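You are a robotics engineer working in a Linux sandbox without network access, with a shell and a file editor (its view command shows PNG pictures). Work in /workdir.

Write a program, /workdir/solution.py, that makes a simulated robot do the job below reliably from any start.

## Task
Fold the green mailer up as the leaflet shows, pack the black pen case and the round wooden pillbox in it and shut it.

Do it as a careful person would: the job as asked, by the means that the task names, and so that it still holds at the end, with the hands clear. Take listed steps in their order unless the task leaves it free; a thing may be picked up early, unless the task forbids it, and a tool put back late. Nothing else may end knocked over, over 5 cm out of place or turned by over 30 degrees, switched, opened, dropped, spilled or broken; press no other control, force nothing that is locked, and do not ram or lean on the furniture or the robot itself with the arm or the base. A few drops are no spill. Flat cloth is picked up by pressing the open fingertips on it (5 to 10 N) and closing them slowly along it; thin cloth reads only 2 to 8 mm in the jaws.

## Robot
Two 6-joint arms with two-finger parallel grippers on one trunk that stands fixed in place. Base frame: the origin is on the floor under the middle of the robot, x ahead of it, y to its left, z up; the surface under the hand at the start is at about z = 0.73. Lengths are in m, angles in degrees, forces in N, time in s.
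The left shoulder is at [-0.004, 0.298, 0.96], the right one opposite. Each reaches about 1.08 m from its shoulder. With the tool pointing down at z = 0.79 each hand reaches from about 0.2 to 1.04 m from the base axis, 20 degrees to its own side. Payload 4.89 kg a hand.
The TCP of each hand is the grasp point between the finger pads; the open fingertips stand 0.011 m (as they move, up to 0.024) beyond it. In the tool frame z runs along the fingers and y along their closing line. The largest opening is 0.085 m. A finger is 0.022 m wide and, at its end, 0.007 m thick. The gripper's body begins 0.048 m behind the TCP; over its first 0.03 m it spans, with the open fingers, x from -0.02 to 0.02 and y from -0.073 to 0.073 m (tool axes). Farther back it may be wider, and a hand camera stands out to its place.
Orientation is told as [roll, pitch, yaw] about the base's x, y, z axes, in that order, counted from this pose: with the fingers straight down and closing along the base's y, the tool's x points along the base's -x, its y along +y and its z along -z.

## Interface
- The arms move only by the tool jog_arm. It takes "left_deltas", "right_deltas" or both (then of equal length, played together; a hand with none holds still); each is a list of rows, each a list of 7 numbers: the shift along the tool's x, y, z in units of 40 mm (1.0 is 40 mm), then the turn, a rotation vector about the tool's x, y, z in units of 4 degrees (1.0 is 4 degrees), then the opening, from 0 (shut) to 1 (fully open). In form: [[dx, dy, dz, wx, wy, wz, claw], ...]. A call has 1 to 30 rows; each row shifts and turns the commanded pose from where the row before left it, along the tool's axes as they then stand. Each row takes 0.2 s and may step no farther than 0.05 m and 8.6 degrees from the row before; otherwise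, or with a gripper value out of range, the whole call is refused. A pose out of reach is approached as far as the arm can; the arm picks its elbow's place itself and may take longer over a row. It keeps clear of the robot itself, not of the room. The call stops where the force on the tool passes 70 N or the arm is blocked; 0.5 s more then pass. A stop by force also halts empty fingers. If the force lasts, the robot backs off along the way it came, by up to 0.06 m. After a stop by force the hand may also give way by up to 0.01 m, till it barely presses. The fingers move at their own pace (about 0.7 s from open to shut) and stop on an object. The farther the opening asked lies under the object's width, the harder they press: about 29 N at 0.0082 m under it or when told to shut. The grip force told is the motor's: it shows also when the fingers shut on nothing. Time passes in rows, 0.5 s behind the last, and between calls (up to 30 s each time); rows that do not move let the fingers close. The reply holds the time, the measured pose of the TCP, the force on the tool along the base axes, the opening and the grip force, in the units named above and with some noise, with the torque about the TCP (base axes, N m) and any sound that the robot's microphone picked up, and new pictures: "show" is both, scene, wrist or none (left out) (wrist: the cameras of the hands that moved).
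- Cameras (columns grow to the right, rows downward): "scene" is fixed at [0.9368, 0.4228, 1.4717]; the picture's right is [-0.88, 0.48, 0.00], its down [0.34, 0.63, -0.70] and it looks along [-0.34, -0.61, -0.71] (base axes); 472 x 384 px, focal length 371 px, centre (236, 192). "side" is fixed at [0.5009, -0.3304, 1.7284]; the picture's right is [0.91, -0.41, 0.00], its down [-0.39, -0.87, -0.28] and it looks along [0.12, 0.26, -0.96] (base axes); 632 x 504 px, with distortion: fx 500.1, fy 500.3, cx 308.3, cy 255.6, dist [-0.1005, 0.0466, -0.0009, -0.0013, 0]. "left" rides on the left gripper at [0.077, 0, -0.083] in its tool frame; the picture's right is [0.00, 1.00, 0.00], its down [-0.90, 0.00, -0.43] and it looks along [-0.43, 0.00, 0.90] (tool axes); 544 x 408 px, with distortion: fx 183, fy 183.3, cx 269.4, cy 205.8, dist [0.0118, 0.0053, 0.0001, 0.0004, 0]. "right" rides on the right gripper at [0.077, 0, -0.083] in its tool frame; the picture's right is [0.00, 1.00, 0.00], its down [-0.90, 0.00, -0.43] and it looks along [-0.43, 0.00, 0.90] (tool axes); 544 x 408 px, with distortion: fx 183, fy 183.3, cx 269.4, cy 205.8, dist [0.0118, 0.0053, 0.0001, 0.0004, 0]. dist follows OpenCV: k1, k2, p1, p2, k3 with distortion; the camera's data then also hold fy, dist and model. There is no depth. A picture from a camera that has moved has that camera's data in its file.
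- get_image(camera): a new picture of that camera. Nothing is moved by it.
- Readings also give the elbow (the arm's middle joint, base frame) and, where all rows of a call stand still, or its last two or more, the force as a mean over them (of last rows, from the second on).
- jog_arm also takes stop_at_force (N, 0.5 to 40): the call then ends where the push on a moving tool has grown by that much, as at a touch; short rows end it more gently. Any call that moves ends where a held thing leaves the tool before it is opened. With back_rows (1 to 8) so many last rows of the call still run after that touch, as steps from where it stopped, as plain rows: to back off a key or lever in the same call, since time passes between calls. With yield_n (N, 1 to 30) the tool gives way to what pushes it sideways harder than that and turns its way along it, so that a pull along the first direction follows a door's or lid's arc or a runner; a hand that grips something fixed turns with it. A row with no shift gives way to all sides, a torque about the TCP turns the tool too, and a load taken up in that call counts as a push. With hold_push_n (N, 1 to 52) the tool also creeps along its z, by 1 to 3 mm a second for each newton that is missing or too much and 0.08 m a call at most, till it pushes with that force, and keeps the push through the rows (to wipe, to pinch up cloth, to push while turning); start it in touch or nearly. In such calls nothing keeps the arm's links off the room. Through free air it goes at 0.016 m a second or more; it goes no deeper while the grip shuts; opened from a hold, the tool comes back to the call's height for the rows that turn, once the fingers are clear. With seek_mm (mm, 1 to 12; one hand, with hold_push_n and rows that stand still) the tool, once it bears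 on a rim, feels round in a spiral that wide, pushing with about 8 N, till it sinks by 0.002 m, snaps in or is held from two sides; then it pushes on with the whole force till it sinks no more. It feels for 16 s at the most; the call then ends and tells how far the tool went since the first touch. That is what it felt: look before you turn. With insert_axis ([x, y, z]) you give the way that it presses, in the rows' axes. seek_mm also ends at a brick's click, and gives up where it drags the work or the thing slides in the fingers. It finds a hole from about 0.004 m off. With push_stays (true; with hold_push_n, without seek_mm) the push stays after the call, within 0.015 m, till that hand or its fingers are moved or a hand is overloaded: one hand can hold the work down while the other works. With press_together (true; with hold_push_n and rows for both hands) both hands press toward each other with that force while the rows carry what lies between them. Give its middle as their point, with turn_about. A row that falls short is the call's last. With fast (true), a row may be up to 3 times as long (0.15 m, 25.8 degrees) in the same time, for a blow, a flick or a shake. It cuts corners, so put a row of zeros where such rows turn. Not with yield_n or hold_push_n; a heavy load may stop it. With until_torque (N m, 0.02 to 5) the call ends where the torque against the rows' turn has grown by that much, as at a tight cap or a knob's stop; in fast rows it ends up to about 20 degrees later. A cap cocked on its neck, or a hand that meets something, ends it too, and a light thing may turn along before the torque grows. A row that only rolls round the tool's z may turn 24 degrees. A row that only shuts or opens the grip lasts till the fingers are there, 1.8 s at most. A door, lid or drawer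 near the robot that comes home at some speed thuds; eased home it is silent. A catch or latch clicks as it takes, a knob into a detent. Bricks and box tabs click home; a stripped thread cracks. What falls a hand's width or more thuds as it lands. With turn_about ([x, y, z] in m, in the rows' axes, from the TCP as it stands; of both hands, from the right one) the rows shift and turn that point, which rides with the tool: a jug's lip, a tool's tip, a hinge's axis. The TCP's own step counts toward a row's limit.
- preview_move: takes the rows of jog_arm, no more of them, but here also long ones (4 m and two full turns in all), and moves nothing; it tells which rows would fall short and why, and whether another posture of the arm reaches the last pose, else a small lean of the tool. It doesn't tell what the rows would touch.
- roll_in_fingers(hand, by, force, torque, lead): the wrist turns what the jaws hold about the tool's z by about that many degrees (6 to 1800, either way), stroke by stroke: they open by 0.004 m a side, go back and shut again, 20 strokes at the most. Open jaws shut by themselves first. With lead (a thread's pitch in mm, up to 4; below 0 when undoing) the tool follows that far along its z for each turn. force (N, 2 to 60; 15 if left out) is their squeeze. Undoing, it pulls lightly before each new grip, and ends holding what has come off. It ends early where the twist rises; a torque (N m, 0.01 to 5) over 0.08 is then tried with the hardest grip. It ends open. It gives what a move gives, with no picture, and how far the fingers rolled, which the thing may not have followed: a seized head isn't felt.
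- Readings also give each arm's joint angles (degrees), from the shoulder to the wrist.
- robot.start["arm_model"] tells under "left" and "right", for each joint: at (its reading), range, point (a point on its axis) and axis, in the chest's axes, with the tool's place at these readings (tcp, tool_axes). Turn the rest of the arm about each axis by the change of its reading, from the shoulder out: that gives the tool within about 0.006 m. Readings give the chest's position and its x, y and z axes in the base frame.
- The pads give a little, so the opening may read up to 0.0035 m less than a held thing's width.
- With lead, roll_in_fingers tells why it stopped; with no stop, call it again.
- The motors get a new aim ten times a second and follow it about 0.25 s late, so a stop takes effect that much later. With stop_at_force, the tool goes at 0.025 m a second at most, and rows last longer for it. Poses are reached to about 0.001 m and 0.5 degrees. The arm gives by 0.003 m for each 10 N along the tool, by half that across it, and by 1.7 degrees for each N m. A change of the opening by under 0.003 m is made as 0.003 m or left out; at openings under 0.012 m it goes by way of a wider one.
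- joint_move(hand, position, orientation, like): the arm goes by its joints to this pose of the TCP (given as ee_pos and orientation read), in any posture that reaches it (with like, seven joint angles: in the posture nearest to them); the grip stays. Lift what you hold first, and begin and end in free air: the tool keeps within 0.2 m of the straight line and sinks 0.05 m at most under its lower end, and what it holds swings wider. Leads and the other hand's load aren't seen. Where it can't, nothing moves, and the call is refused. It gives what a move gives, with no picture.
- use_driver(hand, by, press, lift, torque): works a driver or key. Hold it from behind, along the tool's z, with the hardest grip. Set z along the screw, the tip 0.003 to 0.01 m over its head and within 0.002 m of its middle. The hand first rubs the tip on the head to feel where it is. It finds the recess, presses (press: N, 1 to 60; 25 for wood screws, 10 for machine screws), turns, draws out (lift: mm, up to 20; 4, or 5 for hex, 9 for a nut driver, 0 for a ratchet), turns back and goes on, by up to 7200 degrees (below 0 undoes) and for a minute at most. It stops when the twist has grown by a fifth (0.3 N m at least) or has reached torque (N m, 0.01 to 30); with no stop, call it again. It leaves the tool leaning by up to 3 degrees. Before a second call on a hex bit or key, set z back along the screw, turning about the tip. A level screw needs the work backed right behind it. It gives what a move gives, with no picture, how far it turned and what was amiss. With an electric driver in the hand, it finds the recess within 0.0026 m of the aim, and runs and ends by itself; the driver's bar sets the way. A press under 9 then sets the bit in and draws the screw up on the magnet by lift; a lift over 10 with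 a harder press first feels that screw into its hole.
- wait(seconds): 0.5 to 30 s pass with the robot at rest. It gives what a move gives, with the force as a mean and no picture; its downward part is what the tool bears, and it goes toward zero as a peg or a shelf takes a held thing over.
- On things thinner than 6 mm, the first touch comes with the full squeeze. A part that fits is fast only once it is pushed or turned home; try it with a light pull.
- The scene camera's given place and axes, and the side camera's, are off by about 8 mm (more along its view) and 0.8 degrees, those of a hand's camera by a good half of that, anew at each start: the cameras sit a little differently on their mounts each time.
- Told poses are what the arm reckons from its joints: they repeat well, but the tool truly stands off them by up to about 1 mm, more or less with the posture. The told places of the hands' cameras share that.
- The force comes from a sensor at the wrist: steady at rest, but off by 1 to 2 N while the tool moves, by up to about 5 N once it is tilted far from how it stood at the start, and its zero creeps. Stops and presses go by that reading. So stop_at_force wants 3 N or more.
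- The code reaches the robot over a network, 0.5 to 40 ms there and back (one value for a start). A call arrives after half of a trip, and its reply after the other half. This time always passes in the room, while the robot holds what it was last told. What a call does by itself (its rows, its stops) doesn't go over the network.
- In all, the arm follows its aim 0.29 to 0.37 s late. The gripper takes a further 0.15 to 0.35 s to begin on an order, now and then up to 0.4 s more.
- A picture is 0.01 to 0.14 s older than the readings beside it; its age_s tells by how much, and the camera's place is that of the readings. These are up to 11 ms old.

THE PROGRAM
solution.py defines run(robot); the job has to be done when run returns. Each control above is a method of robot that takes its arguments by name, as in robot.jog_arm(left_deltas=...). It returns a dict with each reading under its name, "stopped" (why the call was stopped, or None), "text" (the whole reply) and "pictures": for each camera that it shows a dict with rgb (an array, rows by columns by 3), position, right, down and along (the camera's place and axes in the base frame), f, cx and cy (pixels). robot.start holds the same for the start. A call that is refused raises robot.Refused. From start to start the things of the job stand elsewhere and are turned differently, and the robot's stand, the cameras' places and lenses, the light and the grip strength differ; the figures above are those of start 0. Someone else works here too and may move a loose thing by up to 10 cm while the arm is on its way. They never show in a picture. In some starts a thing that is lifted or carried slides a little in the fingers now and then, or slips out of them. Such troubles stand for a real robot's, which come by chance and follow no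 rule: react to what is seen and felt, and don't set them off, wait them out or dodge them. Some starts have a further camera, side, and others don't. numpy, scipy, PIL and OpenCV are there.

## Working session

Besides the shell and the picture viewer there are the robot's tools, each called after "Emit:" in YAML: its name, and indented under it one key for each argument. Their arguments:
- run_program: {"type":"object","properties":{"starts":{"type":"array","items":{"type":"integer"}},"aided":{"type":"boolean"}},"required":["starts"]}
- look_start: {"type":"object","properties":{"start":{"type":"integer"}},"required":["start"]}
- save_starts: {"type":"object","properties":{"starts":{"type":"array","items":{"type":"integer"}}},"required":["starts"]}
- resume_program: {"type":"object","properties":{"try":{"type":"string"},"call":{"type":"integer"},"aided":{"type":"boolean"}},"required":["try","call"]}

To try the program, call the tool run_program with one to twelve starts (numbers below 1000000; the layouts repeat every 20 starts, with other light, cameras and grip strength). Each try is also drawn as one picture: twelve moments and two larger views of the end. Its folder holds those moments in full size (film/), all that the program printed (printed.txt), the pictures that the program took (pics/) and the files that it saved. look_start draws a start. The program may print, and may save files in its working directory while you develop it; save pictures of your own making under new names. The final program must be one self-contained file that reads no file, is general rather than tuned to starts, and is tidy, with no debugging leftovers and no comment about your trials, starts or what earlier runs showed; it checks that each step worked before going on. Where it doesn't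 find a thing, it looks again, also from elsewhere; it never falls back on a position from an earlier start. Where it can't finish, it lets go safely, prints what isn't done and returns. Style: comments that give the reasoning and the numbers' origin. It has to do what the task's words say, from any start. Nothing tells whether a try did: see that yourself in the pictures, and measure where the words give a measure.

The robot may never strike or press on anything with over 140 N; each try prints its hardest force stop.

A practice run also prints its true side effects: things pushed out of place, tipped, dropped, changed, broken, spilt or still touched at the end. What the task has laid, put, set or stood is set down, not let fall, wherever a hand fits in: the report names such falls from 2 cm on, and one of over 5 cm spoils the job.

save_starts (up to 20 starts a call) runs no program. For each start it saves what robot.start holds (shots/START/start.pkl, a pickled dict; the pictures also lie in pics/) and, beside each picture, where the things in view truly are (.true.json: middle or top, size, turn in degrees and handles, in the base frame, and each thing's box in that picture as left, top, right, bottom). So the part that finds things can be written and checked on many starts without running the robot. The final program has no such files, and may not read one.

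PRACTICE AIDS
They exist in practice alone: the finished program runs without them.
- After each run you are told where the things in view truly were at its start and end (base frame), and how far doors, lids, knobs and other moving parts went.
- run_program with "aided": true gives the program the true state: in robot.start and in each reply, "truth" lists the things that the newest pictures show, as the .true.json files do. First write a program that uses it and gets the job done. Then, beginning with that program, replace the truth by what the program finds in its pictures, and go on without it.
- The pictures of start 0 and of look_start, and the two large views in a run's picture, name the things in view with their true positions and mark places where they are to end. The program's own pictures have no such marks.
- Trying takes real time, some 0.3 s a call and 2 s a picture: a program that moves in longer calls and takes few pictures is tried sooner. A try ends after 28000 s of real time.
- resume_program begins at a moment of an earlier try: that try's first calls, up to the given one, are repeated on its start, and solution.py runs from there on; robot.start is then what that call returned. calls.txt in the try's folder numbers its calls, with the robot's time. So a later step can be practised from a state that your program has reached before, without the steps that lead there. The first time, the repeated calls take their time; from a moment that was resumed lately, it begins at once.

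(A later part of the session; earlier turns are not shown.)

```bash
cd /workdir && cat src/2_view.py src/3_table.py
```

```text
# ---------------------------------------------------------------- pictures

GREEN = 0.17                            # greenness: the card has 0.3 or more, all else under 0.08


class Camera:
    """What is learnt about a camera: how it sits off its told mount, how it sees the table."""

    def __init__(self):
        self.mount = np.zeros(6)        # shift along its own axes, then a rotation vector
        self.table = np.zeros(3)


class View:
    """One picture, as greenness, blueness and lightness."""

    def __init__(self, picture, camera, opening=None):
        self.picture, self.camera = picture, camera
        # Log ratios do not change with shade; the 12 keeps grain in black parts from looking coloured.
        red, green, blue = cv2.split(np.log(cv2.GaussianBlur(np.float32(picture["rgb"]), (0, 0), 0.7) + 12))
        self.colour = np.dstack([green - (red + blue) / 2, blue - red, green])
        if opening is not None:
            # A hand's own fingers and links fill a wedge in the lower half of its picture.
            rows, columns = np.indices(red.shape)
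            x, y = (columns - picture["cx"]) / picture["f"], (rows - picture["cy"]) / picture["f"]
            wedge = opening / 230 + np.interp(y, [0.05, 0.28, 0.36, 1], [0.11, 0.2, 0.45, 1.6])
            self.colour[(y > 0.05) & (abs(x) < wedge)] = np.nan

    def eye(self, mount=None):
        """The camera's place and axes."""
        mount = self.camera.mount if mount is None else mount
        axes = np.column_stack([self.picture[name] for name in ("right", "down", "along")])
        return 1000 * np.asarray(self.picture["position"]) + axes @ mount[:3], axes @ turn(*mount[3:])

    def pixels(self, points, mount=None):
        """Columns and rows of points (..., 3); far outside the picture for what it cannot show."""
        position, axes = self.eye(mount)
        seen = (points - position) @ axes
        x, y = np.moveaxis(seen[..., :2] / np.maximum(seen[..., 2:], 1), -1, 0)
        k1, k2, p1, p2, k3 = self.picture.get("dist", np.zeros(5))
        square = np.minimum(x * x + y * y, 5)
        scale = 1 + square * (k1 + square * (k2 + square * k3))
        x, y = (x * scale + 2 * p1 * x * y + p2 * (square + 2 * x * x),
                y * scale + 2 * p2 * x * y + p1 * (square + 2 * y * y))
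        focal = self.picture["f"], self.picture.get("fy", self.picture["f"])
        return np.clip(np.stack([x, y], -1) * focal + (self.picture["cx"], self.picture["cy"]), -9999, 9999)

    def at(self, pixels):
        """The colour at a 2-d array of pixels; NaN where nothing is seen."""
        return cv2.remap(self.colour, np.float32(pixels), None, cv2.INTER_LINEAR, borderValue=(math.nan,) * 3)

    def sample(self, points):
        return self.at(self.pixels(points))

    def is_table(self, colour):
        """The table's blueness holds to 0.08 even in shade; floor and black things have 0.2 less."""
        off = colour - self.camera.table
        return (abs(off[..., 0]) < 0.1) & (abs(off[..., 1]) < 0.08) & (abs(off[..., 2]) < 1.2)

    def cover(self, outlines):
        """The pixels inside any of these outlines."""
        cover = np.zeros(self.colour.shape[:2], np.uint8)
        pixels = np.int32(8 * self.pixels(np.vstack(outlines)))
        for corners in np.split(pixels, np.cumsum([len(outline) for outline in outlines])[:-1]):
            cv2.fillPoly(cover, [corners], 1, shift=3)
        return cover


# ---------------------------------------------------------------- the mailer

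# Measured on pictures of the flat blank.
BOARD = 3.0
HINGE = 56.5                            # Y of the back wall's crease; the front one is opposite
FOLDED = 108.0                          # a crease keeps 0.6 of its deepest fold, so none rests beyond this
MIDDLE = np.array([0.0, 50.0, 0.0])     # the blank's centre of mass, and of the least circle round it
EAR = [(90, 59), (140, 59), (143, 62), (143, 103), (119, 118), (90, 121)]
WING = [(82, 124), (97, 128), (112, 138), (127, 153), (139, 172), (139, 205), (82, 223)]


def strip(*right_half):
    return [*right_half, *((-x, y) for x, y in reversed(right_half))]


def sideways(x, y, far_x, far_y):
    return [(x, -y), (far_x, -far_y), (far_x, far_y), (x, y)]


# name: (the panel it hangs on, a point of the crease, the axis it folds about, its outline)
PANELS = {
    "base": (None, (0, 0), (0, 0), strip((93.3, -HINGE), (93.3, HINGE))),
    "front wall": ("base", (0, -HINGE), (-1, 0), strip((90, -121), (90, -HINGE))),
    "back wall": ("base", (0, HINGE), (1, 0), strip((90, HINGE), (90, 121.5))),
    "lid": ("back wall", (0, 121.5), (1, 0), strip((82, 121.5), (82, 231.2))),
    "flap": ("lid", (0, 231.2), (1, 0), strip((78, 231.2), (78, 272), (73, 283), (62, 290))),
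    **{f"{NAME[side]} {name}": (parent.format(NAME[side]), (side * shape[0][0], 0), (0, -side),
                                [(side * x, y) for x, y in shape])
       for side in NAME for name, parent, shape in (
           ("front ear", "front wall", [(x, -y) for x, y in EAR]),
           ("back ear", "back wall", EAR),
           ("wing", "lid", WING),
           ("outer wall", "base", sideways(93.3, 58, 158.3, 58)),
           ("wall top", "{} outer wall", sideways(158.3, 54, 165.2, 54)),
           ("inner wall", "{} wall top", sideways(165.2, 53.5, 229, 51)))},
}
CORNERS = {name: np.array([(x, y, 0.0) for x, y in panel[3]]) for name, panel in PANELS.items()}


def rim(corners):
    """Points every 7 mm or so round an outline, and the outward normals there."""
    points, normals = [], []
    for a, b in zip(corners, np.roll(corners, -1, 0)):
        count = math.ceil(np.linalg.norm(b - a) / 7)
        normal = np.cross(b - a, UP) / np.linalg.norm(b - a)
        points += [a + (b - a) * (i + 0.5) / count for i in range(count)]
        normals += [normal * np.sign(normal @ (a - corners.mean(0)))] * count
    return np.array(points), np.array(normals)


RIMS = {name: rim(corners) for name, corners in CORNERS.items()}


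def panel_places(box, folds):
    """{panel: (axes, origin)} of each panel's middle plane, for {panel: angle of its crease}."""
    places = {None: (box.axes, box.origin + BOARD / 2 * UP)}
    for name, (parent, crease, way, _) in PANELS.items():
        axes, origin = places[parent]
        folded = axes @ turn(*folds.get(name, 0) * np.array([*way, 0]))
        places[name] = folded, origin + (axes - folded) @ (*crease, 0)
    del places[None]
    return places


def outlines(box, folds):
    return [origin + CORNERS[name] @ axes.T for name, (axes, origin) in panel_places(box, folds).items()]


def rims(box, folds, eye):
    """All rim points, and the ways along and out of the rim, on the faces toward the eye."""
    found = []
    for name, (axes, origin) in panel_places(box, folds).items():
        points, normals = (part @ axes.T for part in RIMS[name])
        lift = BOARD / 2 * np.sign((eye - origin) @ axes[:, 2]) * axes[:, 2]
        found.append((origin + lift + points, np.cross(axes[:, 2], normals), normals))
    return [np.vstack(column) for column in zip(*found)]


def changed(box, folds, free, values):
    """The mailer after a change in x, y, yaw and the creases named in `free`."""
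    return box.moved_to(box.place + values[:3]), {
        **folds, **{name: min(folds.get(name, 0) + change, FOLDED) for name, change in zip(free, values[3:])}}


def search_mailer(views, box, folds, free):
    """Coarse fit: the model covers as much green and as little table as it can.

    It finds creases 90 degrees from where they should be, and a box moved by 120 mm.
    """
    # What is neither may be a hand in front of the card, so it counts for little.
    votes = [np.select([view.colour[..., 0] > GREEN, view.is_table(view.colour), np.isnan(view.colour[..., 0])],
                       [1, -1, 0], -0.2) for view in views]

    def score(values):
        shape = outlines(*changed(box, folds, free, values))
        # A panel seen edge-on covers few pixels, so each mm or degree of change has to earn five.
        return sum(vote[view.cover(shape) > 0].sum() for view, vote in zip(views, votes)) - 5 * abs(values).sum()

    values, reaches = np.zeros(3 + len(free)), np.diag([120, 120, 32, *[90] * len(free)])
    for scale, reach in itertools.product((1, 0.6, 0.3, 0.3, 0.12, 0.12), reaches[::-1]):
        values = max((values + scale * part * reach for part in sweep(-1, 1, 0.25)), key=score)
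    return changed(box, folds, free, values)


def match_outline(view, box, folds, span):
    """Seeks the end of the green within `span` pixels of the model's silhouette.

    Gives the rim points that matched, their pixels and normals, and how many were in view.
    """
    points, along, outward = rims(box, folds, view.eye()[0])
    pixels = view.pixels(points)
    normals = (view.pixels(points + along) - pixels)[:, ::-1] * (1, -1)
    normals *= np.sign(np.sum(normals * (view.pixels(points + outward) - pixels), 1, keepdims=True))
    normals /= np.linalg.norm(normals, axis=1, keepdims=True) + 1e-9

    def across(steps):
        return np.float32(pixels[:, None] + normals[:, None] * np.array(steps)[:, None])

    steps = sweep(-span - 3, span + 3, 0.5)
    colour = view.at(across(steps))
    covered = cv2.remap(view.cover(outlines(box, folds)), across([-3, 3, 5, 7]), None, cv2.INTER_NEAREST)
    in_view = (covered == (1, 0, 0, 0)).all(1) & np.isfinite(colour).all((1, 2))
    # Where neither card nor table shows, a hand is in the way.
    in_view &= ((colour[..., 0] > GREEN) | view.is_table(colour)).mean(1) > 0.2
    index, found = [], []
    for i in np.flatnonzero(in_view):
        green = colour[i, :, 0]
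        ends = 6 + np.flatnonzero((green[6:-6] > GREEN) & (green[7:-5] <= GREEN))
        if len(ends):
            end = ends[np.argmin(abs(steps[ends]))]
            if green[end - 6:end].min() > GREEN > green[end + 1:end + 7].max():
                # Blur spreads the step; its middle is where half of it is made.
                share = (green[end - 5:end + 7] - green[end + 6]) / (green[end - 5] - green[end + 6])
                index.append(i)
                found.append(pixels[i] + normals[i] * (steps[end - 5] + 0.5 * np.clip(share, 0, 1).sum() - 0.25))
    return np.array(index, int), np.reshape(found, (-1, 2)), normals[index], int(in_view.sum())


def fit_mailer(views, box, folds, free=(), cameras=(), spans=(6, 3)):
    """Fine fit of the place, the creases named in `free` and the mounts of `cameras`.

    Gives the frame, the folds and the share of the silhouette in view that agrees to 1.5 px.
    """
    count = 3 + len(free)

    def mounts(values):
        return dict(zip(cameras, values[count + 1:].reshape(-1, 6)))

    def misses(values):
        state, errors = changed(box, folds, free, values), []
        for view, (index, found, normals, _) in zip(views, matches):
            pixels = view.pixels(rims(*state, view.eye()[0])[0][index], mounts(values).get(view.camera))
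            errors.append(np.sum((found - pixels) * normals, 1) - values[count])
        return np.concatenate([*errors, 0.5 * values / spread])

    # What the pictures leave open stays near its first value. After the mailer's own values come
    # the pixels by which blur widens the green, and the mounts with their stated errors.
    spread = np.array([15, 15, 5, *[10] * len(free), 0.1, *[5, 5, 7, 0.5, 0.5, 0.5] * len(cameras)])
    values = np.concatenate([np.zeros(count + 1), *(camera.mount for camera in cameras)])
    for span in spans:
        matches = [match_outline(view, *changed(box, folds, free, values), span) for view in views]
        fit = least_squares(misses, values, loss="soft_l1", f_scale=span / 8, x_scale=spread, max_nfev=8)
        values = fit.x
        for camera, mount in mounts(values).items():
            camera.mount = mount
    agreeing = np.sum(abs(fit.fun[:-len(values)]) < 1.5)
    return *changed(box, folds, free, values), agreeing / max(30, sum(match[3] for match in matches))


def ear_angle(views, box, folds, ear):
    """An ear stands before other card, so it is found where its rim shows the most contrast."""
    points, normals = (part[abs(RIMS[ear][0][:, 0]) > 95] for part in RIMS[ear])

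    def contrast(angle):
        axes, origin = panel_places(box, {**folds, ear: angle})[ear]
        across = origin + (points[:, None] + normals[:, None] * sweep(-5, 5, 1)[:, None]) @ axes.T
        return np.nansum([np.minimum(np.ptp(view.sample(across)[..., 2], axis=1), 0.5) for view in views])

    return max(sweep(-30, 130, 2), key=contrast)


# ---------------------------------------------------------------- the table and what lies on it

CELL = 4.0                              # of the maps, which cover all that the arms reach
GRID = np.dstack(np.meshgrid(np.arange(100, 1300, CELL), np.arange(-1100, 1100, CELL), indexing="ij"))
ORIGIN = Frame(0, 0, 0, 0)
THINGS = {"pen case": (135, 36, 19), "pillbox": (51, 51, 20)}      # length, width, height


def level(points, height):
    return np.dstack([points, np.full(points.shape[:2], height)])


def stamp(shapes, margin=0):
    """Outlines, widened by a margin, as map cells round their origin."""
    half = round(340 / CELL)
    cells = np.ones((2 * half + 1, 2 * half + 1), np.uint8)
    for corners in shapes:
        cv2.fillPoly(cells, [np.int32(8 * (corners[:, 1::-1] / CELL + half))], 0, shift=3)
    return np.float32(cv2.distanceTransform(cells, cv2.DIST_L2, 5) * CELL <= margin)


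def find_blank(views, height):
    """The flat blank's place and turn to a cell and 5 degrees, or None."""
    green = np.float32(np.any([view.sample(level(GRID, height + BOARD))[..., 0] > GREEN for view in views], 0))
    best = 0.45, None                   # hands and arms may hide half of it
    for yaw in range(-180, 180, 5):
        shapes = outlines(Frame(0, 0, 0, yaw), {})
        pattern = (2 * stamp(shapes) - stamp(shapes, 24)) / stamp(shapes).sum()
        score = cv2.filter2D(green, -1, pattern, borderType=cv2.BORDER_CONSTANT)
        if score.max() > best[0]:
            best = score.max(), Frame(*GRID.reshape(-1, 2)[score.argmax()], height, yaw)
    return best[1]


def learn_table_colour(views, blank):
    """Most of a band 15 to 60 mm round the flat blank is table."""
    shapes = outlines(ORIGIN, {})
    cells = np.argwhere(stamp(shapes, 60) > stamp(shapes, 15)) * CELL - 340
    band = blank.to_base(level(cells[None], 0))
    for camera in {view.camera for view in views}:
        camera.table = np.nanmedian(np.hstack([view.sample(band) for view in views if view.camera is camera])[0], 0)


def square(middle, half, cell):
    """A grid like GRID round a point."""
    return np.dstack(np.meshgrid(*[sweep(-half, half, cell)] * 2, indexing="ij")) + middle[:2]


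def likeness(views, colours, name):
    """From 0 to 1, how much each cell's colour is like the thing's. Deep shade passes for the case."""
    _, less_blue, darker = np.moveaxis(np.array([[[view.camera.table]] for view in views]) - colours, -1, 0)
    if name == "pillbox":               # its wood is 0.7 to 1.1 less blue than the table
        like = np.interp(less_blue, [0.5, 0.7], [0, 1])
    else:                               # 1.1 darker than the table, or 0.2 less blue where it glares
        like = np.interp(np.maximum(darker, 0) + 8 * less_blue, [0.7, 1.1], [0, 1])
    # Hands differ from view to view, so the view that is least like the thing counts.
    return np.nan_to_num(np.fmin.reduce(like * ~(colours[..., 0] > GREEN)))


def edge_field(colours, cell):
    """Sharp edges as complex numbers of size up to 1; shadows are too soft to count.

    The angle is twice that of the edge's normal, so it does not matter which side is lighter.
    """
    dx, dy = np.gradient(colours / (np.sqrt(cell) * np.array([0.035, 0.028, 0.065])), axis=(1, 2))
    steps = (dx + 1j * dy) ** 2
    seen = np.isfinite(steps).all(-1)
    steps[~seen] = 0
    return (steps.sum(-1) / np.maximum(abs(steps).sum(-1), 1)).sum(0) / np.maximum(seen.sum(0), 1)


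def find_thing(views, name, grid, floor, allowed=True):
    """The frame (X along it) of a thing that lies at height `floor` within the grid, or None.

    Its top has the right colour, and an edge on each of its four sides.
    """
    def mean_under(weights, image):
        return cv2.filter2D(np.float32(image), -1, np.float32(weights))

    length, width, height = THINGS[name]
    cell = grid[1, 0, 0] - grid[0, 0, 0]
    colours = np.array([view.sample(level(grid, floor + height)) for view in views])
    like, edges = likeness(views, colours, name), edge_field(colours, cell)
    offsets = square(ORIGIN.origin, cell * round((length / 2 + 8) / cell), cell)
    # The things score 0.46 to 0.9; anything else up to 0.39 on the coarse map and 0.28 from close by.
    best = 0.42 if cell == CELL else 0.32, None
    for yaw in [0] if name == "pillbox" else np.arange(0, 180, cell):
        u, v = np.moveaxis(offsets @ turn(0, 0, yaw)[:2, :2], -1, 0)
        ends, flanks = abs(u) - length / 2, abs(v) - width / 2
        outside, normal = np.maximum(ends, flanks), yaw + 90 * (flanks >= ends)
        if name == "pillbox":
            outside, normal = np.hypot(u, v) - width / 2, bearing(offsets)
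        quarters = np.where(ends > flanks, u > 0, 2 + (v > 0))
        sides = []
        for quarter in range(4):
            line = (quarters == quarter) * lack(abs(outside), 1.2 * cell)
            line /= line.sum()
            sides.append(mean_under(line * cos(2 * normal), edges.real) + mean_under(line * sin(2 * normal), edges.imag))
        score = (np.min(sides, 0) + np.mean(sides, 0)) / 2 * mean_under((outside < -2) / np.sum(outside < -2), like) * allowed
        if score.max() > best[0]:
            best = score.max(), Frame(*grid.reshape(-1, 2)[score.argmax()], floor, yaw)
    find_thing.score = best[0]; find_thing.like = like
    return best[1]


class Table:
    """The table's front edge, its ends, and the free room on it."""

    def __init__(self, views, blank):
        points = level(GRID, blank.origin[2])
        colours = [view.sample(points) for view in views]
        # Only the table has its colour, so one view of it proves a cell bare.
        bare = np.any([view.is_table(colour) for view, colour in zip(views, colours)], 0)
        under_blank = np.zeros(bare.shape, np.uint8)
        for corners in outlines(blank, {}):
            cv2.fillPoly(under_blank, [np.int32(np.round((corners[:, 1::-1] - GRID[0, 0, ::-1]) / CELL))], 1)
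        free = cv2.morphologyEx(np.uint8(bare) | cv2.dilate(under_blank, np.ones((5, 5))), cv2.MORPH_OPEN, np.ones((3, 3)))
        parts = cv2.connectedComponents(free, connectivity=4)[1]
        free = parts == parts[under_blank > 0][0]
        self.frame = self.front_edge(points[free & bare], blank)
        x, y, _ = np.moveaxis(self.frame.from_base(points), -1, 0)
        front = free & (y < 300)
        self.ends = np.percentile(x[front], [0.1, 99.9])
        behind = free & (abs(x - self.frame.from_base(blank.origin)[0]) < 150)
        self.depth = np.percentile(y[behind], 97)
        self.top = (y > 0) & (y < self.depth + 100) & (x > self.ends[0]) & (x < self.ends[1])
        # Card may overhang the front edge, up to the robot's trunk.
        free |= (y < 2 * CELL) & (x > self.ends[0]) & (x < self.ends[1]) & (GRID[..., 0] > 160)
        self.gaps = CELL * (cv2.distanceTransform(np.uint8(free), cv2.DIST_L2, 5)
                            - cv2.distanceTransform(np.uint8(~free), cv2.DIST_L2, 5))

    @staticmethod
    def front_edge(points, blank):
        """The frame on the front edge, Y inward: of all lines that bound the table, the best filled."""
        best = 0, None
        for yaw in bearing(blank.origin) - 90 + sweep(-60, 60, 0.25):
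            inward = points[:, :2] @ (-sin(yaw), cos(yaw))
            edge = np.percentile(inward, 0.3)
            count = np.sum(abs(inward - edge - 4) < 6)
            if count > best[0]:
                best = count, Frame(-sin(yaw) * edge, cos(yaw) * edge, blank.origin[2], yaw)
        return best[1]

    def gap(self, places, points):
        """For each place, the least distance from these points to anything on the table."""
        cells = np.int32(np.round((placed(places, points)[..., :2] - GRID[0, 0]) / CELL))
        return self.gaps[tuple(np.moveaxis(np.clip(cells, 0, np.array(self.gaps.shape) - 1), -1, 0))].min(-1)

    def inside(self, points):
        """How far points lie inside the front edge."""
        return self.frame.from_base(points)[..., 1]

    def slack(self, side, tcp, along):
        """The arm's slack, with a wall taken to stand at the table's ends and behind the free part."""
        joints = wrist_joints(side, tcp, along)
        x, y, _ = np.moveaxis(self.frame.from_base(joints), -1, 0)
        room = np.min([x - self.ends[0] - 64, self.ends[1] - 64 - x, self.depth - y], (0, 1))
        return np.minimum(arm_slack(side, joints), room)

    def reach(self, places, side, path):
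        """For each place of the mailer, the arm's least slack along a fingertip path."""
        tcp, axes, _ = zip(*(Frame(0, 0, self.frame.origin[2], 0).pose(side, *tip) for tip in path))
        along = placed(places * (0, 0, 1), np.array(axes)[..., 2])
        return self.slack(side, placed(places, tcp), along).min(-1)

    def places(self, along, inside, turns):
        """All combinations of distances along and inside the edge and turns against it."""
        x, y, turns = np.reshape(np.meshgrid(along, inside, turns), (3, -1))
        return np.column_stack([self.frame.to_base(np.column_stack([x, y, 0 * x]))[:, :2], self.frame.yaw + turns])

    def route(self, box, goal, folds):
        """Places from the box to the goal: slide, turn about MIDDLE where there is room, slide."""
        start, end = (np.array([*frame.to_base(MIDDLE)[:2], frame.yaw]) for frame in (box, goal))
        spots = np.vstack([start, end, self.places(sweep(*self.ends, 16), sweep(100, 260, 16), 0)])[:, :2]
        short = wrap(goal.yaw - box.yaw)
        routes = []
        for spot, change in itertools.product(spots, (short, short - math.copysign(360, short))):
            stops = start, (*spot, box.yaw), (*spot, box.yaw + change), (*end[:2], box.yaw + change)
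            routes.append(np.vstack([np.linspace(a, b, 21)[1:] for a, b in zip(stops, stops[1:])]))
        routes = np.array(routes)
        # A degree moves the rim by 4.4 mm. Room under 20 mm makes a stretch count many times over.
        steps = np.linalg.norm(np.diff(routes, axis=1, prepend=np.tile(start, (len(routes), 1, 1))) * (1, 1, 4.4), axis=2)
        points = footprint(folds) - MIDDLE
        gaps = np.array([self.gap(route, points) for route in routes])
        best = np.argmin(np.sum(steps * (1 + (lack(gaps, 20) / 4) ** 2), 1))
        travelled = np.cumsum([0, *steps[best]])
        route = np.column_stack([np.interp(sweep(0, travelled[-1], 15), travelled, column)
                                 for column in np.vstack([start, routes[best]]).T])
        route[:, :2] = placed(route, [-MIDDLE])[:, 0, :2]
        return route, gaps[best].min()


def footprint(folds):
    return rims(ORIGIN, folds, UP)[0][::3] * (1, 1, 0)
```

```bash
cd /workdir && cat src/4_paths.py
```

```text
# ---------------------------------------------------------------- fingertip paths

class Tip:
    """A pose of the right hand in the mailer's frame: between the fingertips, tool axes, opening."""

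    def __init__(self, place, axes, opening=0):
        self.place, self.axes, self.opening = np.array(place, float), axes, opening

    def __iter__(self):
        return iter((self.place, self.axes, self.opening))

    def shifted(self, x=0, y=0, z=0):
        return Tip(self.place + (x, y, z), self.axes, self.opening)

    def drawn_back(self, distance):
        return self.shifted(*-distance * self.axes[:, 2])

    def opened(self, opening):
        return Tip(self.place, self.axes, opening)


HOME = Tip((190, 60, 250), lean(15, 0))         # the camera overlooks the box, upright lid and all
ASIDE = HOME.shifted(70, 0, 30)                 # out of the other hand's way
BESIDE = Tip((160, -50, 160), lean(20, 0, 45))  # on the way to the front, clear of folded wings


def wall_axes(end, angle):
    """Directions up the front (end -1) or back (+1) wall and out of its outer face."""
    return np.array([0, end * cos(angle), sin(angle)]), np.array([0, end * sin(angle), -cos(angle)])


def on_wall(end, angle, x, up):
    """A point of the wall's outer face, so far up from its crease."""
    along, outside = wall_axes(end, angle)
    return (x, end * HINGE, BOARD / 2) + up * along + BOARD / 2 * outside


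def resting(x, y, axes, opening=0):
    """A finger that rests on flat card."""
    return Tip(touching(np.array([x, y, BOARD]), UP, axes), axes, opening)


HOLD_BACK = resting(45, 102, lean(25, 20, 60))
HOLD_BASE = resting(45, 8, lean(28, 0))
# Two fingers, so that the blank cannot turn; the second leans toward an arm at full stretch.
HOLD_SIDE = resting(185, 0, lean(15, 0, 90), 70), resting(195, 0, turn(0, 0, -45) @ lean(25, 0, 90), 60)


def hook(y, z, tilt=30):
    """The open hand, leaning over the table's edge, with its near finger's pad ending at y, z."""
    return Tip((40, y + 42.5 * cos(tilt), z + 42.5 * sin(tilt)), lean(0, -tilt, 90), 85)


def hook_lift(angle, crease=-HINGE):
    """The near finger lifts the card, 14 mm from its front edge, about the crease at this Y."""
    return hook(*on_wall(-1, angle, 0, crease + 106.5)[1:] + (crease + HINGE, 0))


HOOK_IN = [hook(-138, 45, 15), hook(-130, 0, 25), hook(-112, -28)]
TIP_UP = [hook_lift(angle, HINGE) for angle in sweep(0, 84, 8.4)]
# The far finger comes down on the base in an arc that pushes it neither back nor forward.
ROCK_DOWN = [hook(-17 - 105 * cos(angle), -39 + 105 * sin(angle)) for angle in sweep(46, 4, 7)]


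def wall_grip(angle, x=40, up=42, out=0):
    """Pinches the front wall from above its edge."""
    return Tip((x, -HINGE, BOARD / 2) + up * wall_axes(-1, angle)[0], turn(90 - angle, 0, 0) @ lean(out, 0, 90))


def wall_hold(angle):
    """The pinch that holds the box, leaning out of the other hand's way."""
    return wall_grip(angle, 50, 44, 30)


def front_press(angle):
    """Beyond 123 degrees the hand has no room to turn; its near finger alone presses on."""
    return Tip(on_wall(-1, angle, 40, 46) + 7 * np.array([0, cos(33), -sin(33)]), turn(-33, 0, 0) @ lean(0, 0, 90), 14)


FRONT_OVER = [*map(wall_grip, sweep(67, 123, 8)), *map(front_press, (123, *sweep(123, 154, 5)))]


def lid_push(angle, back=0, up=None):
    """Turns the back wall by the lid that stands on it: at the flap's edge, or lower on its face."""
    along, outside = wall_axes(1, angle)
    axes, x = lean(np.interp(angle, [50, 125], [28, 10]), back), np.interp(angle, [50, 125], [25, 0])
    if up is None:
        return Tip((x, HINGE + 12.5, -20.5) + 233 * along, axes)
    return Tip(touching(on_wall(1, angle, x, up), outside, axes), axes)


BACK_UP = [lid_push(angle, np.interp(angle, [45, 80], [-6, 0])) for angle in sweep(27, 92, 6.5)]
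ROUND_LID = [Tip((170, 0, 120), lean(20, 0, 50)), Tip((180, 200, BACK_UP[0].place[2]), lean(20, -6)), BACK_UP[0].shifted(105)]
# The finger slides down to the wall itself, so that the lid's own crease is spared.
BACK_OVER = [lid_push(*values) for values in (
    (102, 6, 208), (112, 15, 205), (122, 22, 170), (128, 22, 110), (134, 18, 60), (141, 11, 54), (148, 5, 52))]
RIGHTING = [lid_push(52).shifted(170, 0, 0), lid_push(52).shifted(85), *map(lid_push, (*sweep(52, 102, 7), 95, 88, 81)),
            lid_push(81).shifted(z=50), Tip((150, 100, 270), HOME.axes)]
FLAP_SWING = (-25, 0, 30, 60, 90, 130, 165)     # angles at which the leans below are given


def flap_push(crease, outward, angle, radius, axes):
    """The shut finger on the outer face of an ear or wing that swings in about an upright crease."""
    along, outside = cos(angle) * ACROSS - sin(angle) * outward, sin(angle) * ACROSS + cos(angle) * outward
    return Tip(touching(crease + radius * along + BOARD / 2 * outside, outside, axes), axes)


def ear_push(end, wall, angle):
    def at(*values):
        return np.interp(angle, FLAP_SWING, values)

    along, outward = wall_axes(end, wall)
    if end > 0:                         # the hand has to stay clear of the lid and its wing
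        height, axes = at(22, 22, 22, 22, 24, 28, 28), lean(at(52, 52, 48, 42, 28, 10, 3), at(8, 0, -10, -18, -25, -27, -28))
    else:
        height, axes = 34, lean(12, at(-10, -10, -7, -3, 0, 0, 0))
    return flap_push((90, end * HINGE, BOARD / 2) + height * along, outward, angle, at(34, 34, 36, 38, 38, 38, 38), axes)


LID_HINGE = np.array([0, HINGE, 66.5])


def lid_axes(angle):
    """Directions along the lid (or flap) and out of its outer face; 0 is upright, 90 shut."""
    return wall_axes(1, 90 + angle)


def wing_push(angle):
    def at(*values):
        return np.interp(angle, FLAP_SWING, values)

    axes = lean(at(45, 45, 42, 36, 26, 10, 3), at(8, 0, -10, -18, -25, -27, -28))
    return flap_push(LID_HINGE + (82, 0, 42), BACK, angle, 38, axes)


def swing(push, *approach):
    """In to 168 degrees, and gently out again while the card springs back."""
    return ([*(push(-25).shifted(*shift) for shift in approach), *map(push, sweep(-25, 168, 12))],
            [*map(push, sweep(150, 70, 16)), push(70).drawn_back(70)])


def ear_legs(front_wall, back_wall):
    back, back_out = swing(functools.partial(ear_push, 1, back_wall), (40, 0, 45), (25, 0, 0))
    front, front_out = swing(functools.partial(ear_push, -1, front_wall), (0, 0, 70))
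    return back, [*back_out, Tip((150, -50, 110), front[0].axes), *front], front_out


WING_LEGS = swing(wing_push, (45, 0, 45), (25, 0, 0))


def tipped(tip, angle):
    """The pose that tips a held box backward about its back edge."""
    axes, pivot = turn(-angle, 0, 0), np.array([0, 58.0, 0])
    return Tip(pivot + axes @ (tip.place - pivot), axes @ tip.axes, tip.opening)


def heading(angle):
    return np.array([cos(angle), 0, sin(angle)])


def side_lift(angle, y=-8, opening=0):
    """A finger's flank on the side wall's free edge, the fingertip 22 mm under it."""
    axes, edge = lean(np.interp(angle, [40, 90], [30, 14]), -4), (93.3, y, BOARD / 2) + 137 * heading(angle)
    return Tip(edge + 22 * axes[:, 2] - (11 + opening / 2) * axes[:, 1], axes, opening)


def roll(bend):
    """The inner finger rolls the inner wall over while the outer one backs the outer wall."""
    crease, outside = (93.3, -8, 66.5) + 6.9 * heading(90 + bend / 2), heading(bend)
    axes = lean(np.interp(bend, [0, 100, 165], [20, 22, 0]), -4)
    point = crease + np.interp(bend, [0, 130, 180], [46, 44, 40]) * heading(90 + bend) + BOARD / 2 * outside
    opening = 62 if bend < 90 else (97 - point[0]) / -axes[0, 1]
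    corners = np.array([(0, opening / 2 + y, z) for y, z in ((0, 0), (7, 0), (12, -9))]) @ axes.T
    return Tip(point - corners[np.argmin(corners @ outside)], axes, opening)


def astride(z, opening=0, out=0, x=90):
    """A finger on either side of the double wall. Leaning so, the palm meets its top at z = 15."""
    return Tip((x, 15, z), lean(out, -32), opening)


UNDER_SIDE = side_lift(16, -32)
ROLL = [*map(roll, sweep(0, 150, 10))]
# The tabs drag on the base for the last 15 degrees: a deep pinch, turned outward, gets them over.
DEEP_PINCH = [astride(27, 40, -4, 84), astride(19, 40, -10, 89), *(astride(19, 0, out) for out in (-10, -10, -10, -7, -4, -1, 2, 0, 0))]


def flap_grip(lid, flap):
    knee = LID_HINGE + 30 * ACROSS + 109.7 * lid_axes(lid)[0]
    return Tip(knee + 14 * lid_axes(lid + flap)[0], turn(lid + flap, 0, 0) @ lean(0, 0, 90))


def flap_bend(part):
    """The lid is bent back as the flap is bent forward, so that the hand turns by 60 degrees only."""
    return flap_grip(-45 * part, 105 * part)


SET_DOWN = {"pen case": 0, "pillbox": -19}      # Y in the box; the case is then pushed back

OFF_BOX = Tip((150, -50, 140), lean(10, 0, 45))
OVER_BOX = Tip((-70, -40, 150), lean(-8, 0, 90))    # the camera then sees the whole floor


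def shove(x, y, z):
    """A finger in the box. The hand leans away from the front wall at first, then from the flap."""
    return Tip((x, y, z), lean(0, np.interp(y, [-40, 0], [6, -7])))


def on_lid(lid, up):
    along, outside = lid_axes(lid)
    return LID_HINGE + up * along + BOARD / 2 * outside


def straddle(lid, flap):
    """Near finger on the flap, far finger on the lid, 50 mm apart: both angles are guided."""
    along, outside = lid_axes(lid + flap)
    near = LID_HINGE + 109.7 * lid_axes(lid)[0] + 37 * along + BOARD / 2 * outside
    depth = (on_lid(lid, 0) - near) @ lid_axes(lid)[1]
    tilt = max(-8, lid - 90 + math.degrees(math.asin(min(1, depth / 50))))
    across = np.array([0, cos(tilt), sin(tilt)])
    return Tip(near + max(0, 7 * across @ outside) * outside + 25 * across, lean(0, -tilt, 90), 50)


def lid_press(lid, up, tilt=10):
    """The far finger alone on the lid."""
    return Tip(on_lid(lid, up) - 25 * np.array([0, cos(tilt), sin(tilt)]), lean(0, -tilt, 90), 50)


# (lid, flap): the flap is bent far enough in for its edge to pass behind the front wall.
TUCK = [straddle(*angles) for angles in (
    (-19, 57), (-10, 59), (0, 62), (10, 66), (20, 72), (28, 80), (35, 90), (41, 100), (46, 110),
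    (50, 116), (54, 119), (58, 119), (62, 117), (65, 115))]
SHUT = [lid_press(69, 62, 20), lid_press(72, 70, 17), lid_press(75, 78, 13),
        *(lid_press(angle, 78 + 1.3 * (angle - 75)) for angle in sweep(78, 87, 3)), lid_press(90, 98).shifted(z=-8)]
HOLD_RIM = Tip((100, 0, 65.7), lean(25, 0, 90))  # the finger's edge lies across the double wall's top
```

```bash
cd /workdir && sed -n 1,330p src/5_job.py
```

```text
# ---------------------------------------------------------------- the job

TABLE_HEIGHT = 730.0                    # as the task states; a finger checks it
ENDS = {"front wall": (76, 98), "back wall": (55, 110)}     # the side walls will set both upright
SQUEEZE = 5.0                           # at 3 N a mm this holds well; the case cracks at 30 N
OPEN_LID = {"lid": (-35, 0), "flap": (40, 75)}              # as they rest once the flap is creased


class Job:
    def __init__(self, robot):
        self.robot, self.hands = robot, Hands(robot)
        self.cameras = {side: Camera() for side in NAME}
        self.box = self.table = None
        self.folds, self.things, self.locked = {}, {}, set()
        self.opener = self.creaser = RIGHT

    # ---- moving

    def go(self, side, *path, **options):
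        return self.hands.move({side: [self.box.pose(side, *tip) for tip in path]}, **options)

    def reachable(self, side, pose):
        """The pose, shifted level by as little as gives the arm some slack."""
        shifts = level(square(ORIGIN.origin, 300, 10), 0).reshape(-1, 3)
        tcp, along = pose[0] + shifts, pose[1][:, 2]
        slack = self.table.slack(side, tcp, along) if self.table else arm_slack(side, wrist_joints(side, tcp, along))
        return tcp[np.argmin(np.linalg.norm(shifts, axis=1) + 10 * lack(slack, 25))], *pose[1:]

    def station(self, frame, tip, sides=NAME):
        """Takes the hands to mirrored places from which to look."""
        self.hands.move({side: [self.reachable(side, frame.pose(side, *tip))] for side in sides})

    def home(self, *sides):
        self.station(self.box, HOME, sides or NAME)

    def aloft(self, side, pose):
        """The pose, raised if need be to clear the upright lid."""
        return self.reachable(side, (pose[0] + lack(pose[0][2] - self.box.origin[2], 270) * UP, *pose[1:]))

    def rise(self):
        self.hands.move({side: [self.aloft(side, self.hands.aim[side])] for side in NAME})

    def press(self, side, tip, depth=12):
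        """The arm gives, so 12 mm too deep holds the card down with about 22 N."""
        self.go(side, tip.shifted(z=60), tip.shifted(z=6))
        self.go(side, tip.shifted(z=-depth), step=6)

    def let_go(self):
        """Sets down what is carried, frees pinched card, and draws each hand back and up."""
        hands = self.hands
        for side in sorted(NAME, key=hands.gripping):
            with contextlib.suppress(Failed):
                if hands.gripping(side) and hands.opening(side) > 15:       # thicker than any card
                    tcp, *rest = hands.aim[side]
                    hands.move({side: [((*tcp[:2], self.box.origin[2] + 15), *rest)]}, carrying=True, stop_at_force=4)
                tcp, axes = hands.measured(side)
                opening = min(85, hands.opening(side) + 22 * hands.gripping(side))
                if tcp[2] < self.box.origin[2] + 245:
                    back = tcp - 70 * axes[:, 2], axes, opening
                    hands.move({side: [(tcp, axes, opening)] * 3 + [back, self.aloft(side, back)]})

    # ---- looking

    def views(self, sides=NAME):
        self.hands.wait(0.5)            # pictures are up to 0.14 s older than their camera's place
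        return [View(self.robot.get_image(camera=NAME[side])["pictures"][NAME[side]], self.cameras[side],
                     self.hands.opening(side)) for side in sides]

    def look(self, *creases, sides=NAME):
        """Measures where the mailer is and how far the creases named are folded."""
        views, free = self.views(sides), [name for name in creases if "ear" not in name]
        box, folds = search_mailer(views, self.box, self.folds, free)
        self.box, self.folds, self.agreement = fit_mailer(views, box, folds, free, spans=(9, 5, 3))
        self.folds.update({name: ear_angle(views, self.box, self.folds, name) for name in creases if "ear" in name})
        return views

    def review(self, *creases):
        """Takes both hands to where they overlook the mailer, and looks."""
        if self.folds.get("front wall", 0) < 45:        # the flat blank may lie any way round
            self.station(Frame(*self.box.to_base(MIDDLE), self.table.frame.yaw), HOME.shifted(y=-50))
            return self.look(*creases)
        self.home()
        return self.look(*dict.fromkeys([*creases, *(() if self.locked else ENDS)]))

    def check_unmoved(self, side):
        """Someone may have moved the mailer while the other hand was on its way to it."""
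        before = self.box
        self.look(sides=[side])
        if np.linalg.norm((self.box.place - before.place) * (1, 1, 2)) > 10:
            raise Failed("the mailer has moved")
        self.box = before               # two cameras had measured it better than one

    def map_table(self, height):
        """Finds the blank, and learns from it how the hands' cameras sit. Maps the table."""
        for rise in (0, 40, 80):
            middle = self.box.to_base(MIDDLE)
            stand, views = Frame(*middle, bearing(middle) - 90), []
            # Turning the hands about their axes tells a camera's error from the blank's place.
            for x, y, spin in ((230, -50, -45), (170, -50, 10), (160, -20, 90)):
                self.station(stand, Tip((x, y, 260 + rise), lean(0, 0, spin)))
                views += self.views()
            box = find_blank(views, height)
            if box:
                learn_table_colour(views, box)
                self.box, _, self.agreement = fit_mailer(views, box, {}, (), self.cameras.values(), (14, 8, 4, 3))
                if self.agreement > 0.8:
                    self.table = Table(views, self.box)
                    self.things = {name: find_thing(views, name, GRID, height, self.table.top) for name in THINGS}
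                    return
        raise Failed("the flat mailer was not found")

    def survey(self):
        views = [View(picture, Camera(), 85 if name in NAME.values() else None)
                 for name, picture in self.robot.start["pictures"].items()]
        # If the first pictures do not show the blank, the hands begin straight ahead at half reach.
        self.box = find_blank(views, TABLE_HEIGHT) or Frame(600, 0, TABLE_HEIGHT, -90)
        self.map_table(TABLE_HEIGHT)
        self.review()
        tcp, axes, _ = self.plan_stroke(np.array([self.box.place] * 2))[RIGHT][0]
        self.hands.move({RIGHT: [(tcp + 130 * UP, axes, 0), (tcp + 30 * UP, axes, 0)]})
        self.hands.move({RIGHT: [(tcp - 30 * UP, axes, 0)]}, stop_at_force=4)
        higher = self.hands.measured(RIGHT)[0][2] - tcp[2]
        self.rise()
        if abs(higher) > BOARD + 2:     # less may be the finger's landing beside the card
            self.map_table(TABLE_HEIGHT + higher)

    # ---- sliding the flat blank

    def plan_edge_place(self):
        """Where along the edge, and with which hands, the front and back walls are creased."""
        # The front wall overhangs by 33 mm: room for a finger, with the base still well on the table.
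        places = self.table.places(sweep(*self.table.ends, 10), 88, 0)
        distance = np.linalg.norm(places[:, :2] - self.box.origin[:2], axis=1)
        reach = self.table.reach
        options = []
        for opener, creaser in ((RIGHT, RIGHT), (LEFT, LEFT), (RIGHT, LEFT), (LEFT, RIGHT)):
            slack = np.min([reach(places, opener, HOOK_IN + TIP_UP), reach(places, -opener, [HOLD_BACK, HOLD_BASE]),
                            reach(places, creaser, FRONT_OVER + ROUND_LID + BACK_UP + BACK_OVER),
                            np.max([reach(places, -creaser, [tip]) for tip in HOLD_SIDE], 0)], 0)
            cost = lack(self.table.gap(places, footprint({})), 45) + lack(slack, 40) + 10 * lack(slack, 5)
            cost += 0.1 * distance + 30 * (opener != creaser) + 5 * (opener == LEFT)
            options.append((cost.min(), opener, creaser, tuple(places[cost.argmin()])))
        _, self.opener, self.creaser, place = min(options)
        return self.box.moved_to(place)

    def plan_stroke(self, route):
        """Two fingers that slide the blank along as much of the route as they can: {side: poses}."""
        spots = level(np.dstack(np.meshgrid(sweep(-210, 210, 30), sweep(-90, 270, 30))), BOARD).reshape(-1, 3)
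        card = cv2.erode(stamp(outlines(ORIGIN, {}), CELL), np.ones((13, 13)))
        spots = spots[card[tuple(np.int32((spots[:, :2].T + 340) / CELL))] > 0]
        tracks = placed(route, spots) + self.box.origin[2] * UP
        axes, usable = {}, {}
        for side in NAME:
            # Each hand leans toward its own shoulder: it reaches farther and leaves the other room.
            away = bearing(tracks.mean((0, 1)) - shoulder(side))
            axes[side] = turn(20 * sin(away), -20 * cos(away), 0) @ DOWN
            slack = self.table.slack(side, tracks - 24 * axes[side][:, 2], axes[side][:, 2])
            usable[side] = (slack > 10) & (self.table.inside(tracks) > 20)
        apart = tracks[:, :, None, 1] - tracks[:, None, :, 1]
        rows = np.cumprod(usable[LEFT][:, :, None] & usable[RIGHT][:, None] & (apart > 170), 0).sum(0)
        off_middle = np.linalg.norm(spots - MIDDLE, axis=1)
        score = rows + np.minimum(apart.min(0), 240) / 1000 - np.maximum.outer(off_middle, off_middle) / 3000
        pair = np.unravel_index(score.argmax(), score.shape)
        if rows[pair] < 2:
            raise Failed("the hands cannot reach the blank")
        return {side: [(touching(point, UP, axes[side]) - 24 * axes[side][:, 2], axes[side], 0)
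                       for point in tracks[:rows[pair], spot]] for side, spot in zip((LEFT, RIGHT), pair)}

    def bring_to_edge(self):
        """Card cannot be pinched off the table, so the front wall is slid out over the edge."""
        goal = self.plan_edge_place()

        def raised(strokes, index, *heights):
            return {side: [(path[index][0] + height * UP, *path[index][1:]) for height in heights]
                    for side, path in strokes.items()}

        for _ in range(12):
            x, y, _ = goal.from_base(self.box.origin)
            if abs(x) < 12 and abs(y) < 3.5 and abs(wrap(self.box.yaw - goal.yaw)) < 1.5:
                return
            route, self.gap = self.table.route(self.box, goal, {})
            strokes, planned = self.plan_stroke(route), self.box
            self.hands.move(raised(strokes, 0, 130))
            self.look()
            if np.linalg.norm(self.box.place - planned.place) < 15:
                # 6 mm too deep is about 10 N a finger; the pads grip card better than the table does.
                self.hands.move(raised(strokes, 0, 25, 4, -6))
                self.hands.move({side: [(tcp - 6 * UP, *rest) for tcp, *rest in path] for side, path in strokes.items()})
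                self.hands.move(raised(strokes, -1, -6, 6, 60))
                self.box = self.box.moved_to(route[len(strokes[LEFT]) - 1])
            self.review()
        raise Failed("the blank would not slide to the table's edge")

    # ---- front and back walls

    def start_back_crease(self, side):
        """Nothing gets under the lid, so the base is tipped up against the held back wall instead."""
        self.press(-side, HOLD_BACK)
        self.check_unmoved(side)
        self.go(side, *HOOK_IN, *TIP_UP)
        self.hands.wait(4)
        self.go(side, *TIP_UP[-2:2:-1])
        self.go(-side, HOLD_BACK.shifted(z=6), HOLD_BACK.shifted(z=105))
        # Rocking the base back onto the table lifts the lid.
        self.go(side, *ROCK_DOWN)
        self.go(-side, HOLD_BASE.shifted(z=95))
        self.press(-side, HOLD_BASE)
        self.go(side, *HOOK_IN[1::-1])
        self.home(side)
        self.folds["back wall"] = 38
        self.look("back wall")
        if self.folds["back wall"] < 28:
            raise Failed("the lid has not risen far enough for a finger to get under it")

    def hold_side(self, side):
        tip = max(HOLD_SIDE, key=lambda tip: min(self.table.reach(self.box.place, side, [tip]), 30))
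        self.press(side, tip)
        return tip

    def check_pinch(self, side, panel):
        if not self.hands.gripping(side) or self.hands.opening(side) > 15:
            raise Failed(f"the {panel} is not between the fingers")

    def pinch(self, side, grip, panel="front wall", opening=36):
        """Comes down over a panel's free edge and closes on it."""
        around = grip.opened(opening)
        self.go(side, around.drawn_back(70), around.drawn_back(35))
        if not self.go(side, around, stop_at_force=6):
            raise Failed(f"the fingers have missed the {panel}")
        self.go(side, grip, grip, grip)
        self.check_pinch(side, panel)

    def lift_front(self, side):
        """Lifts the front wall to 60 degrees, where it lies along the fingers, and closes on it."""
        self.go(side, *HOOK_IN, *map(hook_lift, sweep(0, 60, 12)))
        grip = wall_grip(60)
        self.go(side, *(grip.shifted(*(opening / 2 - 1.5) * np.array([0, cos(30), sin(30)])).opened(opening)
                        for opening in (70, 50, 30, 12)), grip, grip)
        self.check_pinch(side, "front wall")

    def release_front(self, side, first, last):
        """Follows the wall as it springs back, opening on the way."""
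        angles = sweep(first, last, 8)
        path = [wall_grip(angle).opened(opening) for angle, opening in zip(angles, np.linspace(16, 30, len(angles)))]
        self.go(side, *path, path[-1].drawn_back(60))

    def begin_ends(self):
        """Gets both walls off the table. Ends with the front one pinched; gives the holding finger."""
        if self.folds.get("front wall", 0) > 45:
            hold = self.hold_side(-self.creaser)
            self.go(self.creaser, BESIDE)
            self.pinch(self.creaser, wall_grip(self.folds["front wall"]))
            return hold
        self.bring_to_edge()
        side = self.opener
        self.start_back_crease(side)
        self.lift_front(side)
        self.go(-side, HOLD_BASE.shifted(10, 0, 25), Tip((110, 0, 60), lean(22, 0, 30)))
        hold = self.hold_side(-side)
        if side != self.creaser:        # that arm is too far off to lean over the box
            self.go(side, *map(wall_grip, sweep(67, 99, 8)))
            self.hands.wait(3)
            self.release_front(side, 91, 60)
            leaving, hold = hold, self.hold_side(side)
            self.go(-side, leaving.shifted(z=6), leaving.shifted(z=110))
            self.pinch(-side, wall_grip(60), opening=46)
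        return hold

    def fold_ends(self):
        """A crease keeps 0.6 of its deepest fold once held there, so both walls go to about 145."""
        hold, side = self.begin_ends(), self.creaser
        self.go(side, *FRONT_OVER)
        self.hands.wait(12)
        self.go(side, *map(front_press, sweep(141, 123, 9)))
        self.release_front(side, 115, 86)
        self.go(side, *ROUND_LID, *BACK_UP)
        self.go(side, *BACK_OVER, step=25)
        self.hands.wait(12)
        self.go(side, *BACK_OVER[-2::-1], *BACK_UP[:-4:-1], step=25)
        self.go(side, BACK_UP[-3].shifted(z=60), Tip((150, 100, 270), HOME.axes))
        self.go(-side, hold.shifted(z=6), hold.shifted(z=120))

    # ---- holding and moving the box by its front wall

    @contextlib.contextmanager
    def holding(self, side):
        """This hand holds the box while the other one works."""
        grip = wall_hold(self.folds["front wall"])
        self.go(side, BESIDE.opened(36))
        self.pinch(side, grip)
        self.check_unmoved(-side)
        yield grip
        self.home(-side)
        self.go(side, grip, *[grip.opened(30)] * 3, grip.opened(30).drawn_back(70), BESIDE)

    @contextlib.contextmanager
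    def steadying(self, side):
        """The same by a finger on a finished side wall, which leaves the box's opening free."""
        self.go(side, BESIDE, HOLD_RIM.shifted(30, 0, 60))
        self.press(side, HOLD_RIM, 8)
        self.check_unmoved(-side)
        yield
        self.go(side, HOLD_RIM.shifted(z=10), BESIDE)

    def make_room(self, work, room=0):
        """Slides the box, if need be, to where the arms reach the paths in `work` ({side: path})."""
        table, here = self.table, self.table.frame.from_base(self.box.origin)
        places = np.vstack([self.box.place, table.places(here[0] + sweep(-330, 330, 15), sweep(100, 250, 15), sweep(-105, 105, 15))])
        slack = np.min([table.reach(places, side, path) for side, path in work.items()], 0)
        gap = table.gap(places, footprint(self.folds))
        support = table.inside(placed(places, CORNERS["base"])).min(-1)
        change = np.linalg.norm(np.column_stack([places[:, :2] - self.box.origin[:2], 2 * wrap(places[:, 2] - self.box.yaw)]), axis=1)
        cost = lack(slack, 40) + 10 * lack(slack, 8) + 2 * lack(gap, room + 10) + 10 * lack(support, 20) + 0.1 * change
        best = np.argmin(cost + 25 * (change > 0))
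        self.why = slack[[0, best]], gap[[0, best]], support[[0, best]]
        if best == 0:
            return
        route, self.gap = table.route(self.box, self.box.moved_to(places[best]), self.folds)
        side = max(NAME, key=lambda side: table.reach(route, side, [wall_hold(self.folds["front wall"])]).min())
        with self.holding(side) as grip:
            self.station(self.box.moved_to(route[-1]), ASIDE, [-side])
            self.hands.move({side: [self.box.moved_to(place).pose(side, *grip) for place in route]})
            self.box = self.box.moved_to(route[-1])
        self.review()

    # ---- ears, side walls, wings and flap

    def swing_in(self, side, legs):
```

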